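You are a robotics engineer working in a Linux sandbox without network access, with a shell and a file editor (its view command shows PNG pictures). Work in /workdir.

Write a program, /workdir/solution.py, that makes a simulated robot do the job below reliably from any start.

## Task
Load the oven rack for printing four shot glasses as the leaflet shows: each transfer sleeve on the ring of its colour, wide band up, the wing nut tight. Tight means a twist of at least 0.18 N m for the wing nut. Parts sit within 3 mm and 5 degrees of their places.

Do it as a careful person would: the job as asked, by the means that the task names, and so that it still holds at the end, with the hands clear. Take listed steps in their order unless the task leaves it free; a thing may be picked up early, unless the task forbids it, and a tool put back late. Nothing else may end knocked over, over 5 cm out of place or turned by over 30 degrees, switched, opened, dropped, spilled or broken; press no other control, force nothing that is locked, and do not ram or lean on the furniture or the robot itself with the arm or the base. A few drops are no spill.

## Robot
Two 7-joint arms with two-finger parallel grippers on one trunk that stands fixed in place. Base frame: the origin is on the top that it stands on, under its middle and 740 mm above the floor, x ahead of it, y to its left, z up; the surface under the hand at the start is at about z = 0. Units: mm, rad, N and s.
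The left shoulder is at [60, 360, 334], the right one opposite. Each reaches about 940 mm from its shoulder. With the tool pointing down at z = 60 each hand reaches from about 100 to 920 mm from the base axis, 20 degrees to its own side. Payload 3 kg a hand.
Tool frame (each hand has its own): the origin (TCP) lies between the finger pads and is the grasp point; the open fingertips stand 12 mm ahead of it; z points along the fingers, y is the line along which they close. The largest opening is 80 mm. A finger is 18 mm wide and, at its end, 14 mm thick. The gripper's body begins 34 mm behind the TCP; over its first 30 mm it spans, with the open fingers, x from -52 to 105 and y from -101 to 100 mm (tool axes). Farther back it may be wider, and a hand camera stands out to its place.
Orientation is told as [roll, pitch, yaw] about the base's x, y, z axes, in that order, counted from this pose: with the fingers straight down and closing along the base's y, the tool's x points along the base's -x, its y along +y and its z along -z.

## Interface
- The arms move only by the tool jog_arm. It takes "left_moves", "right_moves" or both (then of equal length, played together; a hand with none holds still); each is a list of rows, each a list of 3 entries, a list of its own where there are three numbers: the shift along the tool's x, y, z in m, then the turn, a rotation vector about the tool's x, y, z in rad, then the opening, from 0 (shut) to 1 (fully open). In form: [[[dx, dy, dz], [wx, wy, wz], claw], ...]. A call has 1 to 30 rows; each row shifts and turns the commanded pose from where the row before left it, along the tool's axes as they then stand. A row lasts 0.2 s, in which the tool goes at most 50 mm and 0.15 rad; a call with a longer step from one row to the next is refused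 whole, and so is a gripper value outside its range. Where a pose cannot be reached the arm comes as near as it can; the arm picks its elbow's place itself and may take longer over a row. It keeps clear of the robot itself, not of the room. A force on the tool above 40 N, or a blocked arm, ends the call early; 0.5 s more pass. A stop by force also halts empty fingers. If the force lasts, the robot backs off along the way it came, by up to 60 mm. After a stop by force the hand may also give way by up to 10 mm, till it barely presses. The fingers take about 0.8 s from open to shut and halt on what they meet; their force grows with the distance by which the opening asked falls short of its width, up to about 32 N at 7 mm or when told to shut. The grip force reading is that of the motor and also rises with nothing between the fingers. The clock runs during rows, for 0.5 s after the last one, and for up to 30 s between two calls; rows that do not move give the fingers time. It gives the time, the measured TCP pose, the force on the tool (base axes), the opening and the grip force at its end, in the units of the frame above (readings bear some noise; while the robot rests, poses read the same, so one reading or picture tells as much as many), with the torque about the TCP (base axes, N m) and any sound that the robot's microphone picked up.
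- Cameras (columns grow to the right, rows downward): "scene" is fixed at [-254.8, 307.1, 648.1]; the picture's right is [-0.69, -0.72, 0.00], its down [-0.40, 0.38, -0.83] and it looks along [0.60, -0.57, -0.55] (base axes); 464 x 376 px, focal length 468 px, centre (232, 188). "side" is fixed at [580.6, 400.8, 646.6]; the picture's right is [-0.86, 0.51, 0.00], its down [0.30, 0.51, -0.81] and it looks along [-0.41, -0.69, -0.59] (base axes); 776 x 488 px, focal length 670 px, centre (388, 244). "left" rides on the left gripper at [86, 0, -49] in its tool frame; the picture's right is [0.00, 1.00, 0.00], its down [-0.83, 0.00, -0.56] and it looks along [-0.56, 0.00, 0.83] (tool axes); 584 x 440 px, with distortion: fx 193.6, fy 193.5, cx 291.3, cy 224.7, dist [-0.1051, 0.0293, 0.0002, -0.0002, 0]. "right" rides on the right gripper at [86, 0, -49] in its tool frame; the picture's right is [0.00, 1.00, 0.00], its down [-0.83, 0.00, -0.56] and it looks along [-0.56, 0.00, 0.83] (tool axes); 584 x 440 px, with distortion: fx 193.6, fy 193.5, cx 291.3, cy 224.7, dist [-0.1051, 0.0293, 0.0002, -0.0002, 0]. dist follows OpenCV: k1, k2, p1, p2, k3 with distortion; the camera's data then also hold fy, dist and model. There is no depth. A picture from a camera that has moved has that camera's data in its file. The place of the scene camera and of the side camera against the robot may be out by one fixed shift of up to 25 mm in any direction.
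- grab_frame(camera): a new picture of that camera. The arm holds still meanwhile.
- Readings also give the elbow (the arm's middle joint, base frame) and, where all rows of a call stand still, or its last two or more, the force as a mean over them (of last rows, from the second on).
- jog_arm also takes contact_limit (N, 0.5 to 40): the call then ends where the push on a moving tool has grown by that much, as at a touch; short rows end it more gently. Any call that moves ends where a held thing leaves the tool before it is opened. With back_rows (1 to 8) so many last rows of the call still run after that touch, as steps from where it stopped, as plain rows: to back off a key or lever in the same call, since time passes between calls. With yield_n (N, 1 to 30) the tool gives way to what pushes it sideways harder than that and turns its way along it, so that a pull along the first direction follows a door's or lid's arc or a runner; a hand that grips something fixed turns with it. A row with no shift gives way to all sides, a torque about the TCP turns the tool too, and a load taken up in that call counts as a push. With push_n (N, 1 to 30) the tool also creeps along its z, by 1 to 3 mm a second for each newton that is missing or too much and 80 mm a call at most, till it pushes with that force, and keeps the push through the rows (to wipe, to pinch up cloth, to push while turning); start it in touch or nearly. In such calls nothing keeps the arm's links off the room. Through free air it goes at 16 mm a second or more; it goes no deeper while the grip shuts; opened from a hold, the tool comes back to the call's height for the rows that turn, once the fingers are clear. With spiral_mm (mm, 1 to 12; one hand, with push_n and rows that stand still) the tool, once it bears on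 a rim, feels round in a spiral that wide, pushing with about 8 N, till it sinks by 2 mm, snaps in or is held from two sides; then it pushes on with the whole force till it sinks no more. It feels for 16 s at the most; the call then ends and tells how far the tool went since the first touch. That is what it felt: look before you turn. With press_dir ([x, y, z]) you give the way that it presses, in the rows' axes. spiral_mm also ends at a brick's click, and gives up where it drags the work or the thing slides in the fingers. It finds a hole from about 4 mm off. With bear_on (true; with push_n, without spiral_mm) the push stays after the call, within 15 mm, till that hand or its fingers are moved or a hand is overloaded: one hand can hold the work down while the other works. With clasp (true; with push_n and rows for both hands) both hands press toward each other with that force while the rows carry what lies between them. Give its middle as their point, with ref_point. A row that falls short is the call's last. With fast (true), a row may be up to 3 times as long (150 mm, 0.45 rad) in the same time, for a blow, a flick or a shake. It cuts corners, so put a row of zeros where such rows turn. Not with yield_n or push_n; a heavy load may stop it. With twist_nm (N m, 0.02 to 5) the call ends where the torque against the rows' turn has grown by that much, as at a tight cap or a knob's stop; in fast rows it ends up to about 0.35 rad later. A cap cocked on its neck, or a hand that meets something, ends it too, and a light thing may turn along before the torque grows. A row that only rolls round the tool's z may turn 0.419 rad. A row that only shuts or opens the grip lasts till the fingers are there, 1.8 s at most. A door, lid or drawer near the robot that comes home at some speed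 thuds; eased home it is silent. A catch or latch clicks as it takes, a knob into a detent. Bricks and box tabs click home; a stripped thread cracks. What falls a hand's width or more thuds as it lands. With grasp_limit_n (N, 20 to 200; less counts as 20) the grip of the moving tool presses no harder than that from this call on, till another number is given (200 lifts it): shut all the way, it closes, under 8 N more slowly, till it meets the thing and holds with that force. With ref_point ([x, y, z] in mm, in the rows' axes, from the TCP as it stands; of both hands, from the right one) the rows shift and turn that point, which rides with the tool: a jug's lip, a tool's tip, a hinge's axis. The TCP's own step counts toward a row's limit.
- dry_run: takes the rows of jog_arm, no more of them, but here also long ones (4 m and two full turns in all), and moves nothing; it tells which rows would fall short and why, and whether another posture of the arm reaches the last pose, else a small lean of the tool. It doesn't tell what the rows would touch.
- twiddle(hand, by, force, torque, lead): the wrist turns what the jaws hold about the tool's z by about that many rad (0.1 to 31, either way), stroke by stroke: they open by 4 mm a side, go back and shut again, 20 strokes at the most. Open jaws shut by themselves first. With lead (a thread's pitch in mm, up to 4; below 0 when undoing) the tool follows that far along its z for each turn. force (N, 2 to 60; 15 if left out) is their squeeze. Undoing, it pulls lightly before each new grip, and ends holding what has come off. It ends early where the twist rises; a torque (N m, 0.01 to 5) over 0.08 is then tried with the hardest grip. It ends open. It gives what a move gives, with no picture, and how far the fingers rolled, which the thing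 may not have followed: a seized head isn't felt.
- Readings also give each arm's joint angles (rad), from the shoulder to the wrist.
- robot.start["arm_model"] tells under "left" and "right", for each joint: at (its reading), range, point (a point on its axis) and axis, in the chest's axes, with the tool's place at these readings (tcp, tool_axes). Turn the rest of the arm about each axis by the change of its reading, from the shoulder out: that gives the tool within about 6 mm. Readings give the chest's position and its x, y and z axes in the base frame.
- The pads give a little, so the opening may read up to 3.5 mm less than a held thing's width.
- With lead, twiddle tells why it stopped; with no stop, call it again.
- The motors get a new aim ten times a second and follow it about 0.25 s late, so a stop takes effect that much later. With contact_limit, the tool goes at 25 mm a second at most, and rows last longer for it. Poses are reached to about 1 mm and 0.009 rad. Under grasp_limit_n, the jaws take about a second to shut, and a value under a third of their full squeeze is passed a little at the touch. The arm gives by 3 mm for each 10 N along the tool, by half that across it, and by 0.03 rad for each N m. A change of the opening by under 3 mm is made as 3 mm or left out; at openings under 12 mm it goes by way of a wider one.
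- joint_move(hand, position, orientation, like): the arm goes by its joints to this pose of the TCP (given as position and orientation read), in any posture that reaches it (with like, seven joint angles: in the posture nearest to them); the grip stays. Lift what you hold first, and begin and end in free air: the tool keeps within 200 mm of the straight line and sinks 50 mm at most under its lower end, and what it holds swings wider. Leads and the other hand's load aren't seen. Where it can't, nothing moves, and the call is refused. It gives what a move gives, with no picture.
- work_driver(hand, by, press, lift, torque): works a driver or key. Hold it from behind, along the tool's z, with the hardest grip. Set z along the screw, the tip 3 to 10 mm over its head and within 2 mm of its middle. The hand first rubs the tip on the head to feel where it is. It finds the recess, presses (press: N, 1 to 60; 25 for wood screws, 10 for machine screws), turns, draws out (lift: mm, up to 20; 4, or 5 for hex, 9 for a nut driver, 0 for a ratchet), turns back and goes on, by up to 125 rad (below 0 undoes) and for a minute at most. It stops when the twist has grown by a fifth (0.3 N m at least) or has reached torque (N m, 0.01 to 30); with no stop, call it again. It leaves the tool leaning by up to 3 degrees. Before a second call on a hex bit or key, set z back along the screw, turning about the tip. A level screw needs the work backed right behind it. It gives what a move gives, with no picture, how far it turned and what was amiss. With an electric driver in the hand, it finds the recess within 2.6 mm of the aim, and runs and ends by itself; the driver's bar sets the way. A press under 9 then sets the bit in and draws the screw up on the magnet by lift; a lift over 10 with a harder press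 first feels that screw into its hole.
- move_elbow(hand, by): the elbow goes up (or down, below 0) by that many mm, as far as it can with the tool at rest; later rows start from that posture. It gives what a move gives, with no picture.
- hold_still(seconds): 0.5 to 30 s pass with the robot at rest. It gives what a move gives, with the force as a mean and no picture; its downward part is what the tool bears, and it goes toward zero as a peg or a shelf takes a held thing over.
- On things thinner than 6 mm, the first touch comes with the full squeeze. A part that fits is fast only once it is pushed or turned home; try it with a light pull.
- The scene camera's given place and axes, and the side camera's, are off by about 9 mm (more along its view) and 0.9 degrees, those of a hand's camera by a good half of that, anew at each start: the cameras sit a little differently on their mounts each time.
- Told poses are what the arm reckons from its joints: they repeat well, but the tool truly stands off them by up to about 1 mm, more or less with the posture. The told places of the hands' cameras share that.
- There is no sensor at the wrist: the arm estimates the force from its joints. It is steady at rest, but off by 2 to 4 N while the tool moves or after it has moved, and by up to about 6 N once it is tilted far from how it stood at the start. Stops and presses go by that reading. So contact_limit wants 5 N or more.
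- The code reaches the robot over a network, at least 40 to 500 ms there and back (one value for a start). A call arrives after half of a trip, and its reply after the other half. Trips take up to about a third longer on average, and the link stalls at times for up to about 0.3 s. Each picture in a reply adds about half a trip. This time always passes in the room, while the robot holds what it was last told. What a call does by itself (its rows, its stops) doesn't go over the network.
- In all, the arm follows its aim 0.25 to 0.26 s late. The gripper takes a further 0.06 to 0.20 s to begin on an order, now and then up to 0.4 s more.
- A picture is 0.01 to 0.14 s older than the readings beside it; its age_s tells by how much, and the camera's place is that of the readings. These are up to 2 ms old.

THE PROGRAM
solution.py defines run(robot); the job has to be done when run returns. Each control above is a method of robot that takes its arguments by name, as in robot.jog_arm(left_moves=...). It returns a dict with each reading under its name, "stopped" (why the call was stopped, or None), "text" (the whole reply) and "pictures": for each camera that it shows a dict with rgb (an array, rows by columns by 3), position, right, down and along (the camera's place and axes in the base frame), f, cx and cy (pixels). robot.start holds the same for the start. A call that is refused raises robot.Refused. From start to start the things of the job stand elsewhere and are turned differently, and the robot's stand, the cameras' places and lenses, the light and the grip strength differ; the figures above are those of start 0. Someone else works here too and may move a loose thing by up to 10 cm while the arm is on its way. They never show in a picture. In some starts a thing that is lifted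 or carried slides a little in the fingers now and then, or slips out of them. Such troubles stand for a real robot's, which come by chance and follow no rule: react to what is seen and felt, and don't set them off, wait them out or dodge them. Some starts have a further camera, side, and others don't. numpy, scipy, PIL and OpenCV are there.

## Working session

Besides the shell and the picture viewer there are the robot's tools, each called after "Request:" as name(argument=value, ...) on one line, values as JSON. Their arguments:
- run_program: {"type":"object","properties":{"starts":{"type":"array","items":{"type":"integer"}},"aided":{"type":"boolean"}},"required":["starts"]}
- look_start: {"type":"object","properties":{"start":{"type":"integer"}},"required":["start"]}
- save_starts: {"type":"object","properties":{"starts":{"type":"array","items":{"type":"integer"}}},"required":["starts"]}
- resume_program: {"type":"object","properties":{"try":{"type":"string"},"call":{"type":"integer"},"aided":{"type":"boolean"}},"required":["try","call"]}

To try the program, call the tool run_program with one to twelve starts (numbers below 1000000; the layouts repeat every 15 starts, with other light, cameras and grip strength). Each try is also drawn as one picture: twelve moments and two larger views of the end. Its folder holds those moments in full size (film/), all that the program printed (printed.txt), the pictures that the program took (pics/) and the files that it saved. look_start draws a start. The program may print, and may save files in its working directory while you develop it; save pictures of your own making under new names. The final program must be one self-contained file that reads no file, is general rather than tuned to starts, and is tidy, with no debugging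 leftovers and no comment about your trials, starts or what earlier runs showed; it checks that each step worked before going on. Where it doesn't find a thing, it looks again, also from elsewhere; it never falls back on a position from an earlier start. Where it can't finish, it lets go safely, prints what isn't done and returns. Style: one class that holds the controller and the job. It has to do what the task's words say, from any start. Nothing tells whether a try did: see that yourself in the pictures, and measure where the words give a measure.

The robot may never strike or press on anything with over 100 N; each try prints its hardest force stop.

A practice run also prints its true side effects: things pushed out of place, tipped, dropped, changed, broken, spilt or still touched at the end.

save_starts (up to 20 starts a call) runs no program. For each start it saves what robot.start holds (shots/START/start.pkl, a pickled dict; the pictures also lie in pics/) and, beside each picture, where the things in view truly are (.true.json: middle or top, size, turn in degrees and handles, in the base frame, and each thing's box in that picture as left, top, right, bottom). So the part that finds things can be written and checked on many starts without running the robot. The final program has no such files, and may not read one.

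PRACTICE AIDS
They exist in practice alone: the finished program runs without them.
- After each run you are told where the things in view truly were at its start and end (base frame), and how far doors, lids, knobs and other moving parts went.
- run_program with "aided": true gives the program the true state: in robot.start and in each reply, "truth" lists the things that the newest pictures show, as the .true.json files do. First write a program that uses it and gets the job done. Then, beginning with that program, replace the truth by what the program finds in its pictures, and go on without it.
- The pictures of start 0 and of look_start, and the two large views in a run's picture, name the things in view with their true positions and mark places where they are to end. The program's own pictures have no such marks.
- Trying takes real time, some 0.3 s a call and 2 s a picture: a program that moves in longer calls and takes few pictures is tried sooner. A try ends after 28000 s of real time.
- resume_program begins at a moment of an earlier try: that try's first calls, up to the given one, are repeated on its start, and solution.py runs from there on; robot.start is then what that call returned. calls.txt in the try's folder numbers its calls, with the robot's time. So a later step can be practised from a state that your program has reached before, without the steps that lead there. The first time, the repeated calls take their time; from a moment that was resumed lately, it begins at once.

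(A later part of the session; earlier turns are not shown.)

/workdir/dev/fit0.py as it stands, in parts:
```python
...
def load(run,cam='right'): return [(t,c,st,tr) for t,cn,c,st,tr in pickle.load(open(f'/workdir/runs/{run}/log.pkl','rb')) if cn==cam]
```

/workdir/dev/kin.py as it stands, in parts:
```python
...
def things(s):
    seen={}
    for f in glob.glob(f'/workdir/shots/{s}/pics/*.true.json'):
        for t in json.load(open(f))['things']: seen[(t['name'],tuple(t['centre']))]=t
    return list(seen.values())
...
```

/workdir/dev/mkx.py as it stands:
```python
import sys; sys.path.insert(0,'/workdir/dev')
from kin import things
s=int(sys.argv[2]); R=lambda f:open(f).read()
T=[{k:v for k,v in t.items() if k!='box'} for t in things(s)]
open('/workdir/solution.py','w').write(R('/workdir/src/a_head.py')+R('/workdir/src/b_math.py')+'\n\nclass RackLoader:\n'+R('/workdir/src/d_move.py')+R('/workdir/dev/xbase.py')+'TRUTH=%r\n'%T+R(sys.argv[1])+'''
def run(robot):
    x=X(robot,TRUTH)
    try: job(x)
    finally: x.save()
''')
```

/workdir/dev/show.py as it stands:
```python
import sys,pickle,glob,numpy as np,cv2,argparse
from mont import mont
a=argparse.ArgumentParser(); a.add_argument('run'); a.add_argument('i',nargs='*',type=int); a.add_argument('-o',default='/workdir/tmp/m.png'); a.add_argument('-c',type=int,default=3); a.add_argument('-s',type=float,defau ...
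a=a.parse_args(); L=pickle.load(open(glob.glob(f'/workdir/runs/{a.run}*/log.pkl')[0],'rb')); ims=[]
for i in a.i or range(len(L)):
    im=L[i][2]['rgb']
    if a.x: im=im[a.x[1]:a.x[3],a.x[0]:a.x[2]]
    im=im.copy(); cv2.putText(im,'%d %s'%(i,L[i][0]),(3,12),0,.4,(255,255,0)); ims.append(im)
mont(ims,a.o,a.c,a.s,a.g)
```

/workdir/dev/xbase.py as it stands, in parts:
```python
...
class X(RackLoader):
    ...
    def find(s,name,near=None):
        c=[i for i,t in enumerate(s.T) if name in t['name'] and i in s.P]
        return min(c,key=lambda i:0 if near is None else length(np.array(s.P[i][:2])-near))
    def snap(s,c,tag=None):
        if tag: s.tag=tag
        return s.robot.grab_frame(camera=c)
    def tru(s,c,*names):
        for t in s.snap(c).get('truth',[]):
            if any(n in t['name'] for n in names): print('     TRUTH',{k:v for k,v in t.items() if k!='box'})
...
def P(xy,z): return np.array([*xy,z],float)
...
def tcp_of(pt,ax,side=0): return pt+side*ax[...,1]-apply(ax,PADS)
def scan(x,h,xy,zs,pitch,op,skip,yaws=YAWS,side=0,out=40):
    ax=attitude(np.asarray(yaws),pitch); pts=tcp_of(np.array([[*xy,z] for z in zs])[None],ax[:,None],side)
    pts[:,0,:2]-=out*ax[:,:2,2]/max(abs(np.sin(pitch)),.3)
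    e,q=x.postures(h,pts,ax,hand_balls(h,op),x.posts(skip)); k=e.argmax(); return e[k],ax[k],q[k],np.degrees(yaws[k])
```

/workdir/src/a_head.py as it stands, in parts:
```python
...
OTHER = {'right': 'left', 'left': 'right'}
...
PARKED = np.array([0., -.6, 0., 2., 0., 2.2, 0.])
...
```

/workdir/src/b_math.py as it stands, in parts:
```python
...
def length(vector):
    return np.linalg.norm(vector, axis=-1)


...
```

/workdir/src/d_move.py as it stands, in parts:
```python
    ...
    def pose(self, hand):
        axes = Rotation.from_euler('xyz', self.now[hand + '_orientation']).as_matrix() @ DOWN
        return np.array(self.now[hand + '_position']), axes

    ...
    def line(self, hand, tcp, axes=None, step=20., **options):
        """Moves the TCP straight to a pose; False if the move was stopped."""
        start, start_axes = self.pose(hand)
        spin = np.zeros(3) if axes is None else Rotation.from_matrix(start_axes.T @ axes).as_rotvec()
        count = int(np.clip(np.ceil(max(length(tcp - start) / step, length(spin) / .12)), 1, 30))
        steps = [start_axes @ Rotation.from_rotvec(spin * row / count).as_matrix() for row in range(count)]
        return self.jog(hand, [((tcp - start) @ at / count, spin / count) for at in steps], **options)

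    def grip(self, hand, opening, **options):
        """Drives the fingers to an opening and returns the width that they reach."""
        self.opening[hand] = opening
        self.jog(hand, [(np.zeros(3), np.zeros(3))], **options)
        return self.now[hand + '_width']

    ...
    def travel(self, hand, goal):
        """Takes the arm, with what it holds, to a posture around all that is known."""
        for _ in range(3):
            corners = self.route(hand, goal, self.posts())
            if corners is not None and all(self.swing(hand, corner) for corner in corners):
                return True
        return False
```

View /workdir/start0/pics/000_side.png

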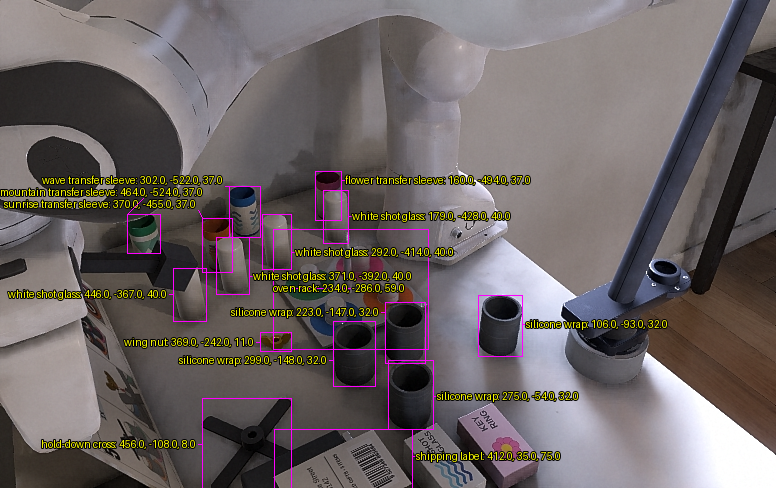

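View /workdir/start0/pics/000_scene.png

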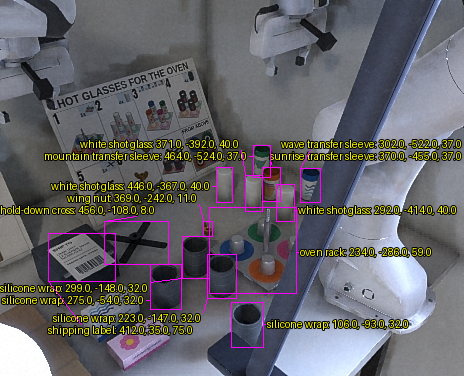

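```bash
cd /workdir/dev; ls ../runs ../runs/008*; python -c "
from kin import *
for s in range(15):
    T=things(s)
    print('---',s, sorted(pickle.load(open(f'/workdir/shots/{s}/start.pkl','rb'))['pictures']))
    print('; '.join('%s %s y%s'%(t['name'].replace('transfer ','').replace('shot ',''),t['centre'][:2],t['yaw']) for t in sorted(T,key=lambda t:t['name'])))
print(things(0))
"
```

```text
../runs:
002_start1
003_start0
004_start6
005_start0
006_start0
007_start0
008_start0
009_start0

../runs/008_start0:
calls.txt
film
film.png
log.pkl
pics
printed.txt
solution.py
--- 0 ['left', 'right', 'scene', 'side']
flower sleeve [160.0, -494.0] y-84.0; hold-down cross [456.0, -108.0] y-102.0; mountain sleeve [464.0, -524.0] y-86.0; oven rack [234.0, -286.0] y-90.0; shipping label [412.0, 35.0] y-90.0; silicone wrap [223.0, -147.0] y-76.0; silicone wrap [106.0, -93.0] y-85.0; silicone wrap [299.0, -148.0] y-80.0; silicone wrap [275.0, -54.0] y-96.0; sunrise sleeve [370.0, -455.0] y-89.0; wave sleeve [302.0, -522.0] y-15.0; white glass [179.0, -428.0] y-70.0; white glass [292.0, -414.0] y-76.0; white glass [446.0, -367.0] y-96.0; white glass [371.0, -392.0] y-81.0; wing nut [369.0, -242.0] y-18.0
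--- 1 ['left', 'right', 'scene', 'side']
hold-down cross [426.0, -220.0] y-96.0; leaflet [601.0, -415.0] y-92.0; mountain sleeve [437.0, -595.0] y-39.0; oven rack [291.0, -398.0] y-94.0; shipping label [412.0, -65.0] y-90.0; silicone wrap [179.0, -243.0] y-71.0; silicone wrap [209.0, -144.0] y-96.0; silicone wrap [299.0, -257.0] y-101.0; silicone wrap [289.0, -176.0] y-61.0; sunrise sleeve [362.0, -618.0] y-89.0; wave sleeve [303.0, -536.0] y-28.0; white glass [159.0, -516.0] y-101.0; white glass [236.0, -532.0] y-91.0; white glass [436.0, -427.0] y-63.0; white glass [454.0, -502.0] y-60.0; wing nut [439.0, -345.0] y4.0
--- 2 ['left', 'right', 'scene', 'side']
flower sleeve [218.0, -494.0] y-66.0; hold-down cross [431.0, -116.0] y-93.0; leaflet [608.0, -245.0] y-92.0; mountain sleeve [429.0, -486.0] y-58.0; oven rack [239.0, -287.0] y-90.0; silicone wrap [237.0, -137.0] y-86.0; silicone wrap [101.0, -93.0] y-77.0; silicone wrap [314.0, -138.0] y-77.0; silicone wrap [235.0, -46.0] y-90.0; sunrise sleeve [303.0, -422.0] y-103.0; wave sleeve [315.0, -494.0] y-20.0; white glass [177.0, -419.0] y-105.0; white glass [381.0, -329.0] y-99.0; white glass [460.0, -367.0] y-110.0; white glass [371.0, -405.0] y-124.0; wing nut [445.0, -304.0] y-2.0
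--- 3 ['left', 'right', 'scene', 'side']
flower sleeve [209.0, -601.0] y-93.0; hold-down cross [435.0, -229.0] y-83.0; mountain sleeve [452.0, -551.0] y-60.0; oven rack [261.0, -397.0] y-90.0; shipping label [412.0, -65.0] y-90.0; silicone wrap [229.0, -237.0] y-90.0; silicone wrap [117.0, -171.0] y-60.0; silicone wrap [317.0, -263.0] y-82.0; silicone wrap [287.0, -151.0] y-73.0; sunrise sleeve [359.0, -591.0] y-79.0; wave sleeve [277.0, -615.0] y-49.0; white glass [131.0, -512.0] y-127.0; white glass [383.0, -430.0] y-91.0; white glass [466.0, -409.0] y-71.0; white glass [450.0, -477.0] y-73.0; wing nut [451.0, -331.0] y-10.0
--- 4 ['left', 'right', 'scene', 'side']
flower sleeve [182.0, -627.0] y-102.0; hold-down cross [422.0, -206.0] y-87.0; mountain sleeve [449.0, -632.0] y-52.0; oven rack [269.0, -400.0] y-92.0; shipping label [412.0, -65.0] y-90.0; silicone wrap [179.0, -263.0] y-100.0; silicone wrap [157.0, -143.0] y-91.0; silicone wrap [277.0, -240.0] y-84.0; silicone wrap [268.0, -150.0] y-83.0; sunrise sleeve [359.0, -607.0] y-94.0; wave sleeve [347.0, -531.0] y-15.0; white glass [128.0, -497.0] y-79.0; white glass [286.0, -529.0] y-88.0; white glass [407.0, -419.0] y-115.0; white glass [423.0, -515.0] y-64.0; wing nut [445.0, -322.0] y-28.0
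--- 5 ['left', 'right', 'scene', 'side']
hold-down cross [425.0, -210.0] y-84.0; label feeder [438.0, -65.0] y-90.0; leaflet [608.0, -396.0] y-93.0; mountain sleeve [448.0, -568.0] y-65.0; oven rack [245.0, -390.0] y-93.0; shipping label [412.0, -65.0] y-90.0; silicone wrap [220.0, -243.0] y-114.0; silicone wrap [169.0, -147.0] y-106.0; silicone wrap [313.0, -253.0] y-97.0; silicone wrap [298.0, -154.0] y-82.0; sunrise sleeve [363.0, -638.0] y-83.0; wave sleeve [279.0, -599.0] y-47.0; white glass [290.0, -532.0] y-94.0; white glass [403.0, -463.0] y-78.0; white glass [377.0, -529.0] y-105.0; wing nut [459.0, -346.0] y-53.0
--- 6 ['left', 'right', 'scene', 'side']
hold-down cross [414.0, -226.0] y-96.0; leaflet [595.0, -361.0] y-87.0; mountain sleeve [450.0, -617.0] y-38.0; oven rack [237.0, -397.0] y-85.0; shipping label [412.0, -65.0] y-90.0; silicone wrap [176.0, -252.0] y-97.0; silicone wrap [234.0, -159.0] y-95.0; silicone wrap [266.0, -240.0] y-107.0; silicone wrap [305.0, -165.0] y-90.0; sunrise sleeve [365.0, -624.0] y-108.0; wave sleeve [260.0, -609.0] y-50.0; white glass [224.0, -534.0] y-97.0; white glass [294.0, -531.0] y-83.0; white glass [403.0, -406.0] y-85.0; white glass [394.0, -498.0] y-88.0; wing nut [445.0, -345.0] y-17.0
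--- 7 ['left', 'right', 'scene', 'side']
flower sleeve [181.0, -501.0] y-49.0; hold-down cross [461.0, -130.0] y-85.0; leaflet [628.0, -232.0] y-90.0; mountain sleeve [371.0, -494.0] y-80.0; oven rack [255.0, -291.0] y-81.0; silicone wrap [104.0, -204.0] y-76.0; silicone wrap [118.0, -63.0] y-85.0; silicone wrap [346.0, -138.0] y-78.0; silicone wrap [250.0, -89.0] y-108.0; sunrise sleeve [434.0, -406.0] y-114.0; wave sleeve [265.0, -536.0] y-31.0; white glass [211.0, -423.0] y-88.0; white glass [290.0, -426.0] y-90.0; white glass [441.0, -341.0] y-79.0; white glass [509.0, -333.0] y-90.0; wing nut [424.0, -261.0] y-49.0
--- 8 ['left', 'right', 'scene', 'side']
hold-down cross [437.0, -218.0] y-89.0; label feeder [438.0, -65.0] y-90.0; mountain sleeve [501.0, -580.0] y-60.0; oven rack [238.0, -386.0] y-93.0; shipping label [412.0, -65.0] y-90.0; silicone wrap [226.0, -246.0] y-90.0; silicone wrap [157.0, -185.0] y-89.0; silicone wrap [306.0, -248.0] y-88.0; silicone wrap [259.0, -149.0] y-111.0; sunrise sleeve [295.0, -527.0] y-104.0; wave sleeve [330.0, -629.0] y-44.0; white glass [198.0, -528.0] y-104.0; white glass [395.0, -438.0] y-116.0; white glass [475.0, -437.0] y-97.0; white glass [421.0, -504.0] y-109.0; wing nut [412.0, -336.0] y-12.0
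--- 9 ['left', 'right', 'scene', 'side']
flower sleeve [182.0, -594.0] y-54.0; hold-down cross [413.0, -201.0] y-87.0; mountain sleeve [407.0, -626.0] y-72.0; oven rack [247.0, -384.0] y-92.0; shipping label [412.0, -65.0] y-90.0; silicone wrap [226.0, -247.0] y-96.0; silicone wrap [222.0, -173.0] y-90.0; silicone wrap [302.0, -238.0] y-92.0; silicone wrap [311.0, -141.0] y-87.0; sunrise sleeve [362.0, -554.0] y-94.0; wave sleeve [265.0, -606.0] y-48.0; white glass [227.0, -507.0] y-86.0; white glass [299.0, -519.0] y-87.0; white glass [404.0, -435.0] y-102.0; white glass [429.0, -518.0] y-113.0; wing nut [377.0, -328.0] y-32.0
--- 10 ['left', 'right', 'scene', 'side']
flower sleeve [149.0, -621.0] y-77.0; hold-down cross [429.0, -227.0] y-93.0; leaflet [658.0, 175.0] y-90.0; mountain sleeve [454.0, -584.0] y-35.0; oven rack [257.0, -394.0] y-92.0; silicone wrap [221.0, -237.0] y-89.0; silicone wrap [134.0, -159.0] y-119.0; silicone wrap [291.0, -247.0] y-89.0; silicone wrap [306.0, -158.0] y-79.0; sunrise sleeve [365.0, -625.0] y-85.0; wave sleeve [278.0, -574.0] y-2.0; white glass [206.0, -523.0] y-79.0; white glass [291.0, -518.0] y-91.0; white glass [419.0, -455.0] y-86.0; white glass [431.0, -514.0] y-92.0; wing nut [468.0, -380.0] y-31.0
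--- 11 ['left', 'right', 'scene', 'side']
hold-down cross [424.0, -225.0] y-87.0; leaflet [585.0, -441.0] y-90.0; mountain sleeve [443.0, -622.0] y-67.0; oven rack [293.0, -384.0] y-89.0; shipping label [412.0, -65.0] y-90.0; silicone wrap [150.0, -267.0] y-106.0; silicone wrap [234.0, -191.0] y-78.0; silicone wrap [305.0, -248.0] y-90.0; silicone wrap [322.0, -174.0] y-85.0; sunrise sleeve [366.0, -599.0] y-89.0; wave sleeve [291.0, -603.0] y-37.0; white glass [130.0, -490.0] y-101.0; white glass [248.0, -513.0] y-80.0; white glass [341.0, -525.0] y-89.0; white glass [430.0, -510.0] y-112.0; wing nut [443.0, -449.0] y-36.0
--- 12 ['left', 'right', 'scene', 'side']
hold-down cross [429.0, -213.0] y-80.0; leaflet [658.0, 175.0] y-90.0; mountain sleeve [457.0, -539.0] y-23.0; oven rack [259.0, -403.0] y-93.0; shipping label [412.0, -65.0] y-90.0; silicone wrap [218.0, -250.0] y-88.0; silicone wrap [134.0, -160.0] y-78.0; silicone wrap [321.0, -257.0] y-96.0; silicone wrap [280.0, -151.0] y-72.0; sunrise sleeve [364.0, -609.0] y-84.0; wave sleeve [288.0, -595.0] y6.0; white glass [229.0, -533.0] y-92.0; white glass [292.0, -534.0] y-89.0; white glass [443.0, -446.0] y-108.0; white glass [367.0, -528.0] y-90.0; wing nut [429.0, -312.0] y-17.0
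--- 13 ['left', 'right', 'scene', 'side']
hold-down cross [419.0, -216.0] y-94.0; label feeder [438.0, -65.0] y-90.0; mountain sleeve [443.0, -629.0] y-59.0; oven rack [269.0, -391.0] y-89.0; shipping label [412.0, -65.0] y-90.0; silicone wrap [219.0, -258.0] y-92.0; silicone wrap [161.0, -162.0] y-93.0; silicone wrap [298.0, -252.0] y-96.0; silicone wrap [293.0, -146.0] y-86.0; sunrise sleeve [362.0, -598.0] y-90.0; wave sleeve [259.0, -604.0] y-54.0; white glass [229.0, -532.0] y-96.0; white glass [290.0, -526.0] y-90.0; white glass [439.0, -470.0] y-85.0; white glass [420.0, -526.0] y-92.0; wing nut [427.0, -393.0] y2.0
--- 14 ['left', 'right', 'scene', 'side']
flower sleeve [162.0, -581.0] y-53.0; hold-down cross [419.0, -244.0] y-92.0; mountain sleeve [434.0, -626.0] y-46.0; oven rack [255.0, -380.0] y-87.0; shipping label [412.0, -65.0] y-90.0; silicone wrap [223.0, -245.0] y-91.0; silicone wrap [200.0, -149.0] y-107.0; silicone wrap [305.0, -245.0] y-92.0; silicone wrap [303.0, -154.0] y-86.0; sunrise sleeve [366.0, -614.0] y-85.0; wave sleeve [247.0, -594.0] y-63.0; white glass [161.0, -513.0] y-75.0; white glass [280.0, -516.0] y-86.0; white glass [358.0, -534.0] y-93.0; white glass [446.0, -501.0] y-55.0; wing nut [420.0, -429.0] y-5.0
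[{'name': 'oven rack', 'centre': [234.0, -286.0, 59.0], 'size': [170.0, 170.0, 118.0], 'yaw': -90.0, 'tilt': 0, 'foot_top_z': [0.0, 118.0]}, {'name': 'white shot glass', 'centre': [179.0, -428.0, 40.0], 'size': [38.0, 38.0, 80.0], 'yaw': -70.0, 'tilt': 0, 'foot_top_z': [0.0, 80.0]}, {'name': 'sunrise transfer sleeve', 'centre': [370.0, -455.0, 37.0], 'size': [42.0, 42.0, 74.0], 'yaw': -89.0, 'tilt': 0, 'foot_top_z': [0.0, 74.0]}, {'name': 'silicone wrap', 'centre': [223.0, -147.0, 32.0], 'size': [52.0, 51.0, 64.0], 'yaw': -76.0, 'tilt': 0, 'foot_top_z': [0.0, 64.0]}, {'name': 'white shot glass', 'centre': [292.0, -414.0, 40.0], 'size': [38.0, 38.0, 80.0], 'yaw': -76.0, 'tilt': 0, 'foot_top_z': [0.0, 80.0]}, {'name': 'flower transfer sleeve', 'centre': [160.0, -494.0, 37.0], 'size': [42.0, 42.0, 74.0], 'yaw': -84.0, 'tilt': 0, 'foot_top_z': [0.0, 74.0]}, {'name': 'silicone wrap', 'centre': [106.0, -93.0, 32.0], 'size': [52.0, 51.0, 64.0], 'yaw': -85.0, 'tilt': 0, 'foot_top_z': [0.0, 64.0]}, {'name': 'white shot glass', 'centre': [446.0, -367.0, 40.0], 'size': [38.0, 38.0, 80.0], 'yaw': -96.0, 'tilt': 0, 'foot_top_z': [0.0, 80.0], 'box': [-69, -26, 28, 54]}, {'name': 'mountain transfer sleeve', 'centre': [464.0, -524.0, 37.0], 'size': [42.0, 42.0, 74.0], 'yaw': -86.0, 'tilt': 0, 'foot_top_z': [0.0, 74.0]}, {'name': 'silicone wrap', 'centre': [299.0, -148.0, 32.0], 'size': [52.0, 51.0, 64.0], 'yaw': -80.0, 'tilt': 0, 'foot_top_z': [0.0, 64.0]}, {'name': 'white shot glass', 'centre': [371.0, -392.0, 40.0], 'size': [38.0, 38.0, 80.0], 'yaw': -81.0, 'tilt': 0, 'foot_top_z': [0.0, 80.0]}, {'name': 'wave transfer sleeve', 'centre': [302.0, -522.0, 37.0], 'size': [42.0, 42.0, 74.0], 'yaw': -15.0, 'tilt': 0, 'foot_top_z': [0.0, 74.0]}, {'name': 'silicone wrap', 'centre': [275.0, -54.0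, 32.0], 'size': [52.0, 51.0, 64.0], 'yaw': -96.0, 'tilt': 0, 'foot_top_z': [0.0, 64.0]}, {'name': 'hold-down cross', 'centre': [456.0, -108.0, 8.0], 'size': [109.0, 109.0, 16.0], 'yaw': -102.0, 'tilt': 0, 'foot_top_z': [0.0, 16.0], 'box': [166, -2, 256, 105]}, {'name': 'wing nut', 'centre': [369.0, -242.0, 11.0], 'size': [42.0, 18.0, 22.0], 'yaw': -18.0, 'tilt': 0, 'foot_top_z': [0.0, 22.0]}, {'name': 'shipping label', 'centre': [412.0, 35.0, 75.0], 'size': [76.0, 114.0, 0.0], 'yaw': -90.0, 'tilt': 0, 'foot_top_z': [75.0, 76.0], 'box': [288, -1, 367, 51]}]
```

```bash
cd /workdir; cat > dev/off.py <<'E'
import sys,pickle; sys.path.insert(0,'/workdir/dev')
from kin import things
R=lambda f:open(f).read()
exec(R('/workdir/src/a_head.py')+R('/workdir/src/b_math.py')+'\n\nclass RackLoader:\n'+R('/workdir/src/d_move.py')+R('/workdir/dev/xbase.py'))
class Fake:
    class Refused(Exception): pass
    def __init__(s,n): s.start=pickle.load(open(f'/workdir/shots/{n}/start.pkl','rb')); s.start['left_joint angles']=PARKED.tolist()
def mk(n): return X(Fake(n),things(n))
E
cat > tmp/t.py <<'E'
import sys; sys.path.insert(0,'/workdir/dev')
from off import *
x=mk(1); x.P={}; x.stack={}
x.posts=lambda skip=None: np.array(x.fixed,float)
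for az in (20,-8):
  for r in range(190,330,10):
    xy=np.array([60,-360])+r*np.array([np.cos(np.radians(az)),np.sin(np.radians(az))])
    out=[]
    for h in ('right','left'):
        x.now[OTHER[h]+'_joint angles']=PARKED.tolist()
        e,ax,q,yw=scan(x,h,xy,[135,125,108],0,50,None,out=0,yaws=np.radians([0,90,180,270])); 
        e8=scan(x,h,xy,[60,30,10],0,50,None,out=0,yaws=np.radians([0,90,180,270]))[0]
        out+=[h,round(e,2),np.round(q,2),'low %.2f'%e8]
    print(az,r,*out)
E
python tmp/t.py
```

```text
20 190 right 0.11 [-0.55 -0.21  0.77  2.85 -2.81 -0.46 -0.1 ] low 1.02 left 1.38 [ 0.44  1.07  1.15  1.61 -1.05  1.18 -1.3 ] low 1.14
20 200 right 0.35 [-0.77 -0.23  0.95  2.83 -2.73 -0.48 -0.2 ] low 1.10 left 1.41 [ 0.63  0.81  0.8   1.65 -0.68  0.97  0.1 ] low 1.16
20 210 right 0.44 [-0.85 -0.21  1.05  2.8  -2.74 -0.48  1.4 ] low 1.10 left 1.41 [ 0.6   0.83  0.83  1.65 -0.71  0.98  0.1 ] low 1.16
20 220 right 0.42 [-0.93 -0.19  1.15  2.76 -2.77 -0.49 -1.7 ] low 1.10 left 1.41 [ 0.71  0.74  0.65  1.67 -0.54  0.92  0.  ] low 1.16
20 230 right 0.37 [-1.06 -0.18  1.28  2.73 -2.76 -0.49 -1.7 ] low 1.10 left 1.41 [ 0.84  0.68  0.48  1.68 -0.38  0.88 -0.1 ] low 1.16
20 240 right 0.34 [-1.19 -0.17  1.42  2.7  -2.78 -0.5  -0.1 ] low 1.10 left 1.41 [ 0.8   0.69  0.51  1.68 -0.41  0.88 -0.1 ] low 1.16
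20 250 right 0.28 [-1.33 -0.18  1.56  2.67 -2.77 -0.51 -0.1 ] low 1.10 left 1.41 [ 0.93  0.64  0.33  1.69 -0.26  0.85 -0.2 ] low 1.16
20 260 right 0.24 [-0.98  0.17  1.44  2.63  2.79 -0.51 -0.8 ] low 1.10 left 1.42 [ 0.89  0.65  0.36  1.69 -0.29  0.86 -0.2 ] low 1.16
20 270 right 0.18 [-0.85  0.18  1.32  2.6   2.78 -0.52 -0.8 ] low 1.10 left 1.42 [ 0.85  0.66  0.39  1.69 -0.31  0.86 -0.2 ] low 1.16
20 280 right 0.23 [-0.64 -1.03  1.37  2.99  1.28  1.07  1.1 ] low 1.10 left 1.42 [ 0.81  0.67  0.42  1.68 -0.34  0.87 -0.2 ] low 1.16
20 290 right 0.34 [-0.64 -0.87  1.32  2.97  1.19  0.93 -2.  ] low 1.10 left 1.42 [ 0.77  0.67  0.45  1.68 -0.37  0.87 -0.2 ] low 1.16
20 300 right 0.53 [-0.68 -0.85  1.34  2.94  1.18  0.91 -2.  ] low 1.10 left 1.42 [ 0.73  0.68  0.48  1.67 -0.39  0.88 -0.2 ] low 1.16
20 310 right 0.72 [-0.7  -0.76  1.33  2.91  1.12  0.84 -0.4 ] low 1.11 left 1.42 [ 0.86  0.65  0.31  1.68 -0.24  0.85 -0.3 ] low 1.16
20 320 right 0.92 [-0.74 -0.74  1.35  2.88  1.11  0.83 -0.4 ] low 1.11 left 1.42 [ 0.82  0.66  0.34  1.67 -0.27  0.86 -0.3 ] low 1.16
-8 190 right 0.09 [-1.02 -0.21  0.75  2.85 -2.82 -0.46  1.  ] low 1.01 left -0.04 [ 0.74  1.34  1.23  1.05 -1.19  1.4  -3.  ] low 0.47
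-8 200 right 0.34 [ 0.97 -0.23 -0.95  2.83  2.73 -0.48  0.4 ] low 1.10 left 0.45 [ 0.71  1.49  1.47  1.01 -1.45  1.53 -3.  ] low 0.96
-8 210 right 0.45 [-1.31 -0.2   1.03  2.8  -2.76 -0.48 -2.2 ] low 1.10 left 0.8 [ 0.74  1.39  1.29  0.98 -1.26  1.45  0.1 ] low 1.12
-8 220 right 0.41 [ 1.14 -0.19 -1.14  2.76  2.77 -0.48  1.9 ] low 1.10 left 1.15 [ 0.76  1.38  1.27  0.94 -1.24  1.44 -1.5 ] low 1.14
-8 230 right 0.39 [-1.54 -0.18  1.28  2.73 -2.78 -0.49 -0.6 ] low 1.10 left 1.38 [ 0.83  1.26  0.99  0.91 -0.96  1.34  0.  ] low 1.14
-8 240 right 0.34 [ 1.4  -0.17 -1.42  2.7   2.78 -0.5   0.3 ] low 1.10 left 1.39 [ 0.95  1.16  0.67  0.88 -0.64  1.26 -0.1 ] low 1.14
-8 250 right 0.29 [ 1.32  0.17 -1.58  2.66 -2.79 -0.5   1.  ] low 1.10 left 1.39 [ 0.92  1.22  0.77  0.81 -0.74  1.31 -0.1 ] low 1.14
-8 260 right 0.24 [-1.46  0.17  1.43  2.63  2.8  -0.51 -1.3 ] low 1.10 left 1.39 [ 1.05  1.18  0.46  0.76 -0.45  1.28 -0.2 ] low -1.00
-8 270 right 0.18 [-1.34  0.18  1.31  2.6   2.79 -0.52 -1.3 ] low 1.10 left 1.39 [ 1.17  1.19  0.16  0.67 -0.15  1.29 -0.3 ] low -1.00
-8 280 right 0.14 [-1.1  -0.94  1.32  2.99  1.22  0.98 -2.5 ] low 1.10 left -1.0 [0. 0. 0. 0. 0. 0. 0.] low -1.00
-8 290 right 0.44 [-1.18 -1.04  1.39  2.95  1.29  1.08  0.6 ] low 1.10 left -1.0 [0. 0. 0. 0. 0. 0. 0.] low -1.00
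-8 300 right 0.64 [-1.22 -1.    1.4   2.92  1.27  1.05  0.6 ] low 1.09 left -1.0 [0. 0. 0. 0. 0. 0. 0.] low -1.00
-8 310 right 0.88 [-1.28 -1.1   1.45  2.89  1.32  1.14 -1.  ] low 1.12 left -1.0 [0. 0. 0. 0. 0. 0. 0.] low -1.00
-8 320 right 1.08 [-1.33 -1.23  1.48  2.85  1.39  1.27 -2.6 ] low 1.12 left -1.0 [0. 0. 0. 0. 0. 0. 0.] low -1.00
```

```bash
cd /workdir/dev; cat mont.py; python show.py 009 -c 2 -s 1 ; python - <<'E'
import pickle,glob
L=pickle.load(open(glob.glob('/workdir/runs/009*/log.pkl')[0],'rb'))
for i,l in enumerate(L): print(i,l[0],l[1],l[3]['right_position'],l[3]['right_orientation'])
E
tail -5 ../runs/008_start0/calls.txt
```

```text
import sys,numpy as np
from PIL import Image,ImageDraw
def mont(files,out,cols=2,scale=1.,gain=1.,rot=0,crop=None):
    ims=[]
    for f in files:
        im=Image.open(f).convert('RGB') if isinstance(f,str) else Image.fromarray(f)
        if crop: im=im.crop(crop)
        if rot: im=im.rotate(rot)
        if gain!=1: im=Image.fromarray((255*(np.asarray(im)/255.)**(1/gain)).astype('uint8'))
        im=im.resize((int(im.width*scale),int(im.height*scale)),Image.LANCZOS)
        if isinstance(f,str): ImageDraw.Draw(im).text((3,3),f.split('/')[-1],fill=(255,255,0))
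        ims.append(im)
    W=max(i.width for i in ims);H=max(i.height for i in ims)
    m=Image.new('RGB',(W*cols,H*((len(ims)+cols-1)//cols)))
    for i,im in enumerate(ims): m.paste(im,((i%cols)*W,(i//cols)*H))
    m.save(out)
if __name__=='__main__':
    import argparse
    a=argparse.ArgumentParser(); a.add_argument('f',nargs='+'); a.add_argument('-o',default='/workdir/tmp/m.png'); a.add_argument('-c',type=int,default=2); a.add_argument('-s',type=float,default=1); a.add_argument('-g',type=float,default=1); a.add_argument('-r',type=int,default=0); a.add_argument('-x',type=int,nargs=4)
    a=a.parse_args(); mont(a.f,a.o,a.c,a.s,a.g,a.r,a.x)
0 cross right [-28.0, -360.4, 1240.9] [3.142, 0.0, 3.142]
1 cross right [-18.7, -355.0, 1219.3] [-3.117, 0.042, 3.137]
2 cross right [-18.6, -355.0, 1219.3] [-3.116, 0.04, 3.137]
3 cross right [-20.9, -356.7, 1226.6] [-2.498, 0.918, -2.955]
4 cross right [301.1, -298.8, 189.3] [-0.002, 0.489, -0.003]
5 cross right [260.9, -298.1, 140.8] [-0.003, 0.49, 0.002]
6 cross right [261.6, -298.0, 132.2] [0.005, 0.483, 0.005]
7 cross right [261.7, -298.7, 142.7] [-0.003, 0.489, 0.001]
8 cross right [301.6, -299.3, 189.2] [0.005, 0.494, 0.005]
9 nut right [371.4, -241.2, 73.5] [0.0, 0.602, 0.263]
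10 nut right [372.1, -241.3, 39.9] [0.0, 0.602, 0.256]
146 161.5 s jog_arm
147 161.6 s grab_frame
148 162.8 s jog_arm
149 164.0 s jog_arm
150 164.0 s grab_frame
```

```bash
cd /workdir/dev; python show.py 009 9 10 -c 2 -s 2.5 -x 180 120 420 360 -g 1.5
```

```text
(no output)
```

View /workdir/tmp/m.png

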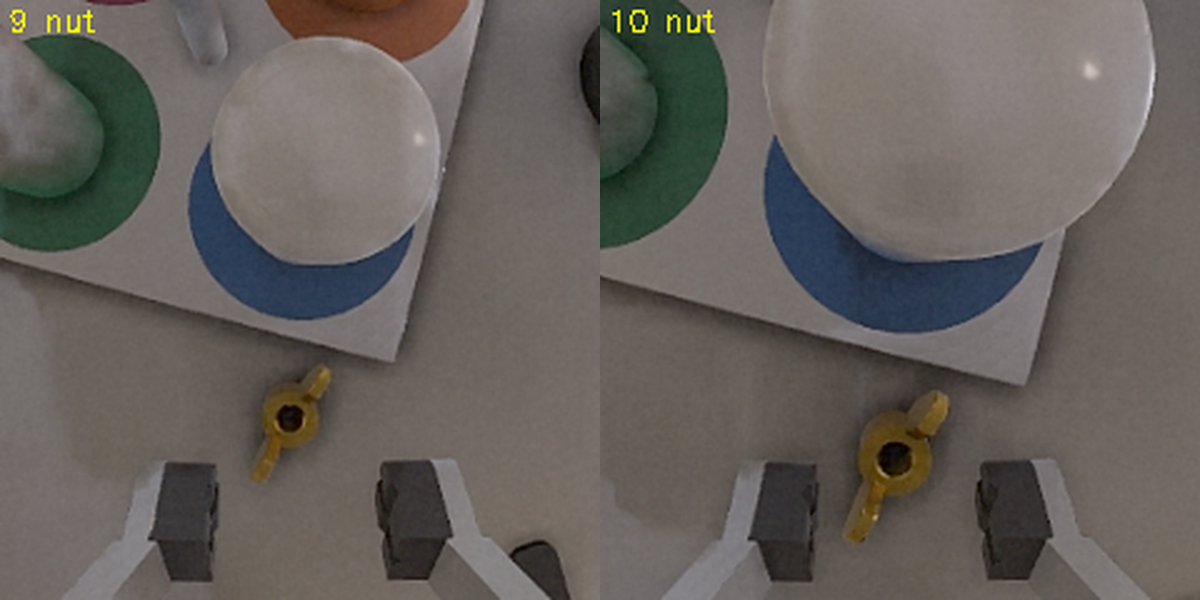

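```bash
cd /workdir; cat > dev/x5.py <<'E'
def job(x):
    h='right'; x.c=np.array([259.,-299]); x.a=0
    for n in x.stack: x.stack[n]=[26,88]
    for i in list(x.P):
        if 'glass' in x.T[i]['name'] or 'flower' in x.T[i]['name']: del x.P[i]
    del x.P[x.find('wrap',[299,-148])]
    posts=x.posts; x.posts=lambda skip=None: posts(skip)[length(posts(skip)[:,:2]-x.c)>5] if skip=='rod' else posts(skip)
    i=x.find('cross'); xy=np.array(x.P[i][:2]); cy=np.radians(-102); p=np.radians(28); x.tag='cross'
    for k in range(8): print(k,scan(x,h,xy,[175,50,16],p,34,i,yaws=[cy+k*np.pi/4])[0],scan(x,h,xy,[175,50,14],0,34,i,yaws=[cy+k*np.pi/4])[0])
    e,ax,q,yw=scan(x,h,xy,[175,50,16],p,34,i,yaws=cy+np.radians(np.arange(0,360,7.5))); print(e,yw); T=lambda xy,z: tcp_of(P(xy,z),ax)
    assert e>0; rel=np.radians(yw)-cy
    x.grip(h,34); assert x.travel(h,q); x.snap(h); hov=x.pose(h)[0]
    x.line(h,T(xy,50),ax); x.snap(h); x.line(h,T(xy,16),ax,6,contact_limit=6); x.snap(h); x.grip(h,0); del x.P[i]
    x.line(h,T(xy,50),ax); x.line(h,hov,ax); x.snap(h)
    x.load[h]=np.array([[*(ax.T@(P(xy+r*np.array([np.cos(a),np.sin(a)]),3)-T(xy,16))),9] for a in cy+np.arange(4)*np.pi/2 for r in (15,30,48)])
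    e,ax,q,yw=scan(x,h,x.c,[185,142,104],p,34,'rod',yaws=rel+np.pi/4+np.arange(4)*np.pi/2); print(e,yw); assert e>0
    assert x.travel(h,q); x.snap(h); hov=x.pose(h)[0]
    x.line(h,T(x.c,140),ax,10); x.line(h,T(x.c,140),ax,10); x.snap(h)
    x.line(h,T(x.c,100),ax,3,contact_limit=6); x.snap(h); x.grip(h,34); x.load[h]=np.zeros((0,4))
    x.line(h,T(x.c,142),ax); x.tru(h,'cross','rack'); x.line(h,hov,ax); x.snap(h)
    i=x.find('nut'); xy=np.array(x.P[i][:2]); ny=np.radians(-18); x.tag='nut'
    o=[scan(x,h,xy,[170,50,12],p,34,i,yaws=[ny,ny+np.pi]) for p in np.radians([20,30,40,50])]; print([(a[0],a[3]) for a in o])
    e,ax,q,yw=max(o,key=lambda a:a[0]); assert e>0
    x.grip(h,34); assert x.travel(h,q); hov=x.pose(h)[0]; x.line(h,T(xy,50),ax); x.snap(h); x.line(h,T(xy,12),ax,6,contact_limit=6); x.grip(h,0); x.snap(h)
    x.line(h,T(xy,30),ax); xy=np.array([420.,-330]); x.line(h,T(xy,30),ax); x.line(h,T(xy,11),ax,4,contact_limit=6); x.grip(h,34); x.line(h,T(xy,60),ax); x.tru(h,'nut'); x.line(h,T(xy,170),ax)
E
python dev/mkx.py dev/x5.py 0
```

```text
(no output)
```

Request:
resume_program(try="008_start0", call=149, aided=true)

```text
start 0: the program ran to its end; ended at 212 s after 41 calls; force stops 0; side effects: none; picture: runs/010_start0/film.png
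truly, at the start (base frame, mm): oven rack middle [234.0, -286.0, 59.0], turned -90.0 degrees; white shot glass middle [179.0, -428.0, 40.0], turned -70.0 degrees; sunrise transfer sleeve middle [370.0, -455.0, 37.0], turned -89.0 degrees; silicone wrap middle [223.0, -147.0, 32.0], turned -76.0 degrees; white shot glass middle [292.0, -414.0, 40.0], turned -76.0 degrees; flower transfer sleeve middle [160.0, -494.0, 37.0], turned -84.0 degrees; silicone wrap middle [106.0, -93.0, 32.0], turned -85.0 degrees; white shot glass middle [446.0, -367.0, 40.0], turned -96.0 degrees; mountain transfer sleeve middle [464.0, -524.0, 37.0], turned -86.0 degrees; silicone wrap middle [299.0, -148.0, 32.0], turned -80.0 degrees; white shot glass middle [371.0, -392.0, 40.0], turned -81.0 degrees; wave transfer sleeve middle [302.0, -522.0, 37.0], turned -15.0 degrees; silicone wrap middle [275.0, -54.0, 32.0], turned -96.0 degrees; hold-down cross middle [456.0, -108.0, 8.0], turned -102.0 degrees; wing nut middle [369.0, -242.0, 11.0], turned -18.0 degrees; shipping label middle [412.0, 35.0, 75.0], turned -90.0 degrees
truly, at the end (base frame, mm): oven rack middle [259.0, -299.0, 59.0], turned -90.0 degrees; white shot glass middle [302.0, -343.0, 48.0], turned -62.0 degrees; sunrise transfer sleeve middle [370.0, -455.0, 37.0], turned -89.0 degrees; silicone wrap middle [223.0, -147.0, 32.0], turned -76.0 degrees; white shot glass middle [302.0, -255.0, 48.0], turned -61.0 degrees; flower transfer sleeve middle [216.0, -342.0, 45.0], turned -137.0 degrees; silicone wrap middle [106.0, -93.0, 32.0], turned -85.0 degrees; white shot glass middle [216.0, -256.0, 48.0], turned -134.0 degrees; mountain transfer sleeve middle [464.0, -524.0, 37.0], turned -86.0 degrees; silicone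 wrap middle [216.0, -342.0, 40.0], turned -130.0 degrees; white shot glass middle [215.0, -342.0, 48.0], turned 174.0 degrees; wave transfer sleeve middle [302.0, -522.0, 37.0], turned -15.0 degrees; silicone wrap middle [275.0, -54.0, 32.0], turned -96.0 degrees; hold-down cross middle [259.0, -299.0, 93.0], turned 50.0 degrees; wing nut middle [421.0, -330.0, 11.0], turned -18.0 degrees; leaflet middle [635.0, -269.0, 139.0], turned -88.0 degrees
 'foot_top_z': [85.0, 101.0]}
  #24 jog_a r t194 [300.4, -288.0, 189.6] [0.0, 0.487, 0.257] F [0.3, 2.8, 0.3] T [-0.35, -0.13, 0.24] w 34.6 0.1 q [-0.7, -0.67, 1.06, 2.79, 0.51, 1.32, -0.44]    
  #25 pic right cross [8]
[(np.float64(-1.0), np.float64(-18.0)), (np.float64(0.7657497757173605), np.float64(-18.0)), (np.float64(1.1560514625627603), np.float64(-18.0)), (np.float64(-0.45343755529469926), np.float64(-18.0))]
  #26 jog_a r t195 [300.3, -287.9, 189.6] [0.0, 0.489, 0.258] F [0.0, 2.7, 0.2] T [-0.36, -0.14, 0.25] w 34.6 0.0 q [-0.7, -0.67, 1.06, 2.79, 0.51, 1.32, -0.44]    
  #27 joint r t198 [410.4, -255.3, 173.7] [0.0, 0.696, -0.312] F [0.4, 1.7, 0.2] T [-0.19, 0.01, 0.19] w 34.6 0.3 q [-1.59, -0.73, 1.68, 2.33, 0.79, 1.66, -0.18] dq 0.04   
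  #28 jog_a r t200 [371.4, -243.0, 53.9] [0.0, 0.701, -0.318] F [-1.2, 2.1, -0.6] T [-0.22, -0.02, 0.27] w 34.6 0.0 q [-1.71, -0.84, 2.0, 2.42, 1.02, 1.46, -0.27]    
  #29 pic right nut [9]
  #30 jog_a r t202 [372.3, -243.0, 15.4] [0.0, 0.701, -0.318] F [-0.3, 1.5, 0.0] T [-0.33, 0.07, 0.15] w 34.6 0.2 q [-1.79, -0.92, 2.1, 2.38, 1.1, 1.43, -0.31]  {'contact_limit': 6}  
  #31 jog_a r t203 [372.3, -242.9, 15.3] [0.0, 0.7, -0.309] F [0.4, 1.8, -0.1] T [-0.33, 0.11, 0.2] w 17.1 31.5 q [-1.79, -0.92, 2.1, 2.38, 1.1, 1.42, -0.31]    
  #32 pic right nut [10]
  #33 jog_a r t204 [372.1, -242.8, 34.8] [0.0, 0.7, -0.317] F [1.6, 2.0, -2.3] T [-0.17, 0.21, 0.11] w 17.1 31.7 q [-1.75, -0.88, 2.05, 2.4, 1.06, 1.44, -0.29]    
  #34 jog_a r t205 [423.0, -331.9, 33.6] [-0.004, 0.691, -0.318] F [1.1, 2.1, -1.0] T [-0.26, 0.24, 0.16] w 17.1 31.3 q [-2.0, -0.98, 2.05, 2.26, 0.97, 1.48, -0.42]    
  #35 jog_a r t207 [423.3, -330.3, 15.6] [0.0, 0.7, -0.316] F [0.7, 2.1, 0.7] T [-0.23, 0.22, 0.09] w 17.1 31.8 q [-2.04, -1.01, 2.09, 2.24, 1.0, 1.47, -0.43]  {'contact_limit': 6}  
  #36 jog_a r t209 [423.4, -330.4, 15.6] [0.0, 0.7, -0.316] F [0.8, 1.8, -0.2] T [-0.23, 0.2, 0.1] w 34.0 0.1 q [-2.04, -1.01, 2.09, 2.24, 1.0, 1.47, -0.43]    
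  #37 jog_a r t210 [422.5, -330.9, 63.2] [0.0, 0.698, -0.316] F [1.0, 1.3, -1.0] T [-0.22, 0.1, -0.02] w 34.0 0.1 q [-1.96, -0.93, 1.98, 2.28, 0.92, 1.52, -0.4]    
  #38 pic right nut [11]
     TRUTH {'name': 'wing nut', 'centre': [421.0, -330.0, 11.0], 'size': [42.0, 18.0, 22.0], 'yaw': -18.0, 'tilt': 0, 'foot_top_z': [0.0, 22.0]}
  #39 jog_a r t212 [423.3, -331.0, 174.0] [0.0, 0.698, -0.316] F [0.8, 1.2, -0.6] T [-0.18, 0.05, 0.11] w 34.0 0.0 q [-1.78, -0.79, 1.69, 2.3, 0.73, 1.67, -0.33]
```

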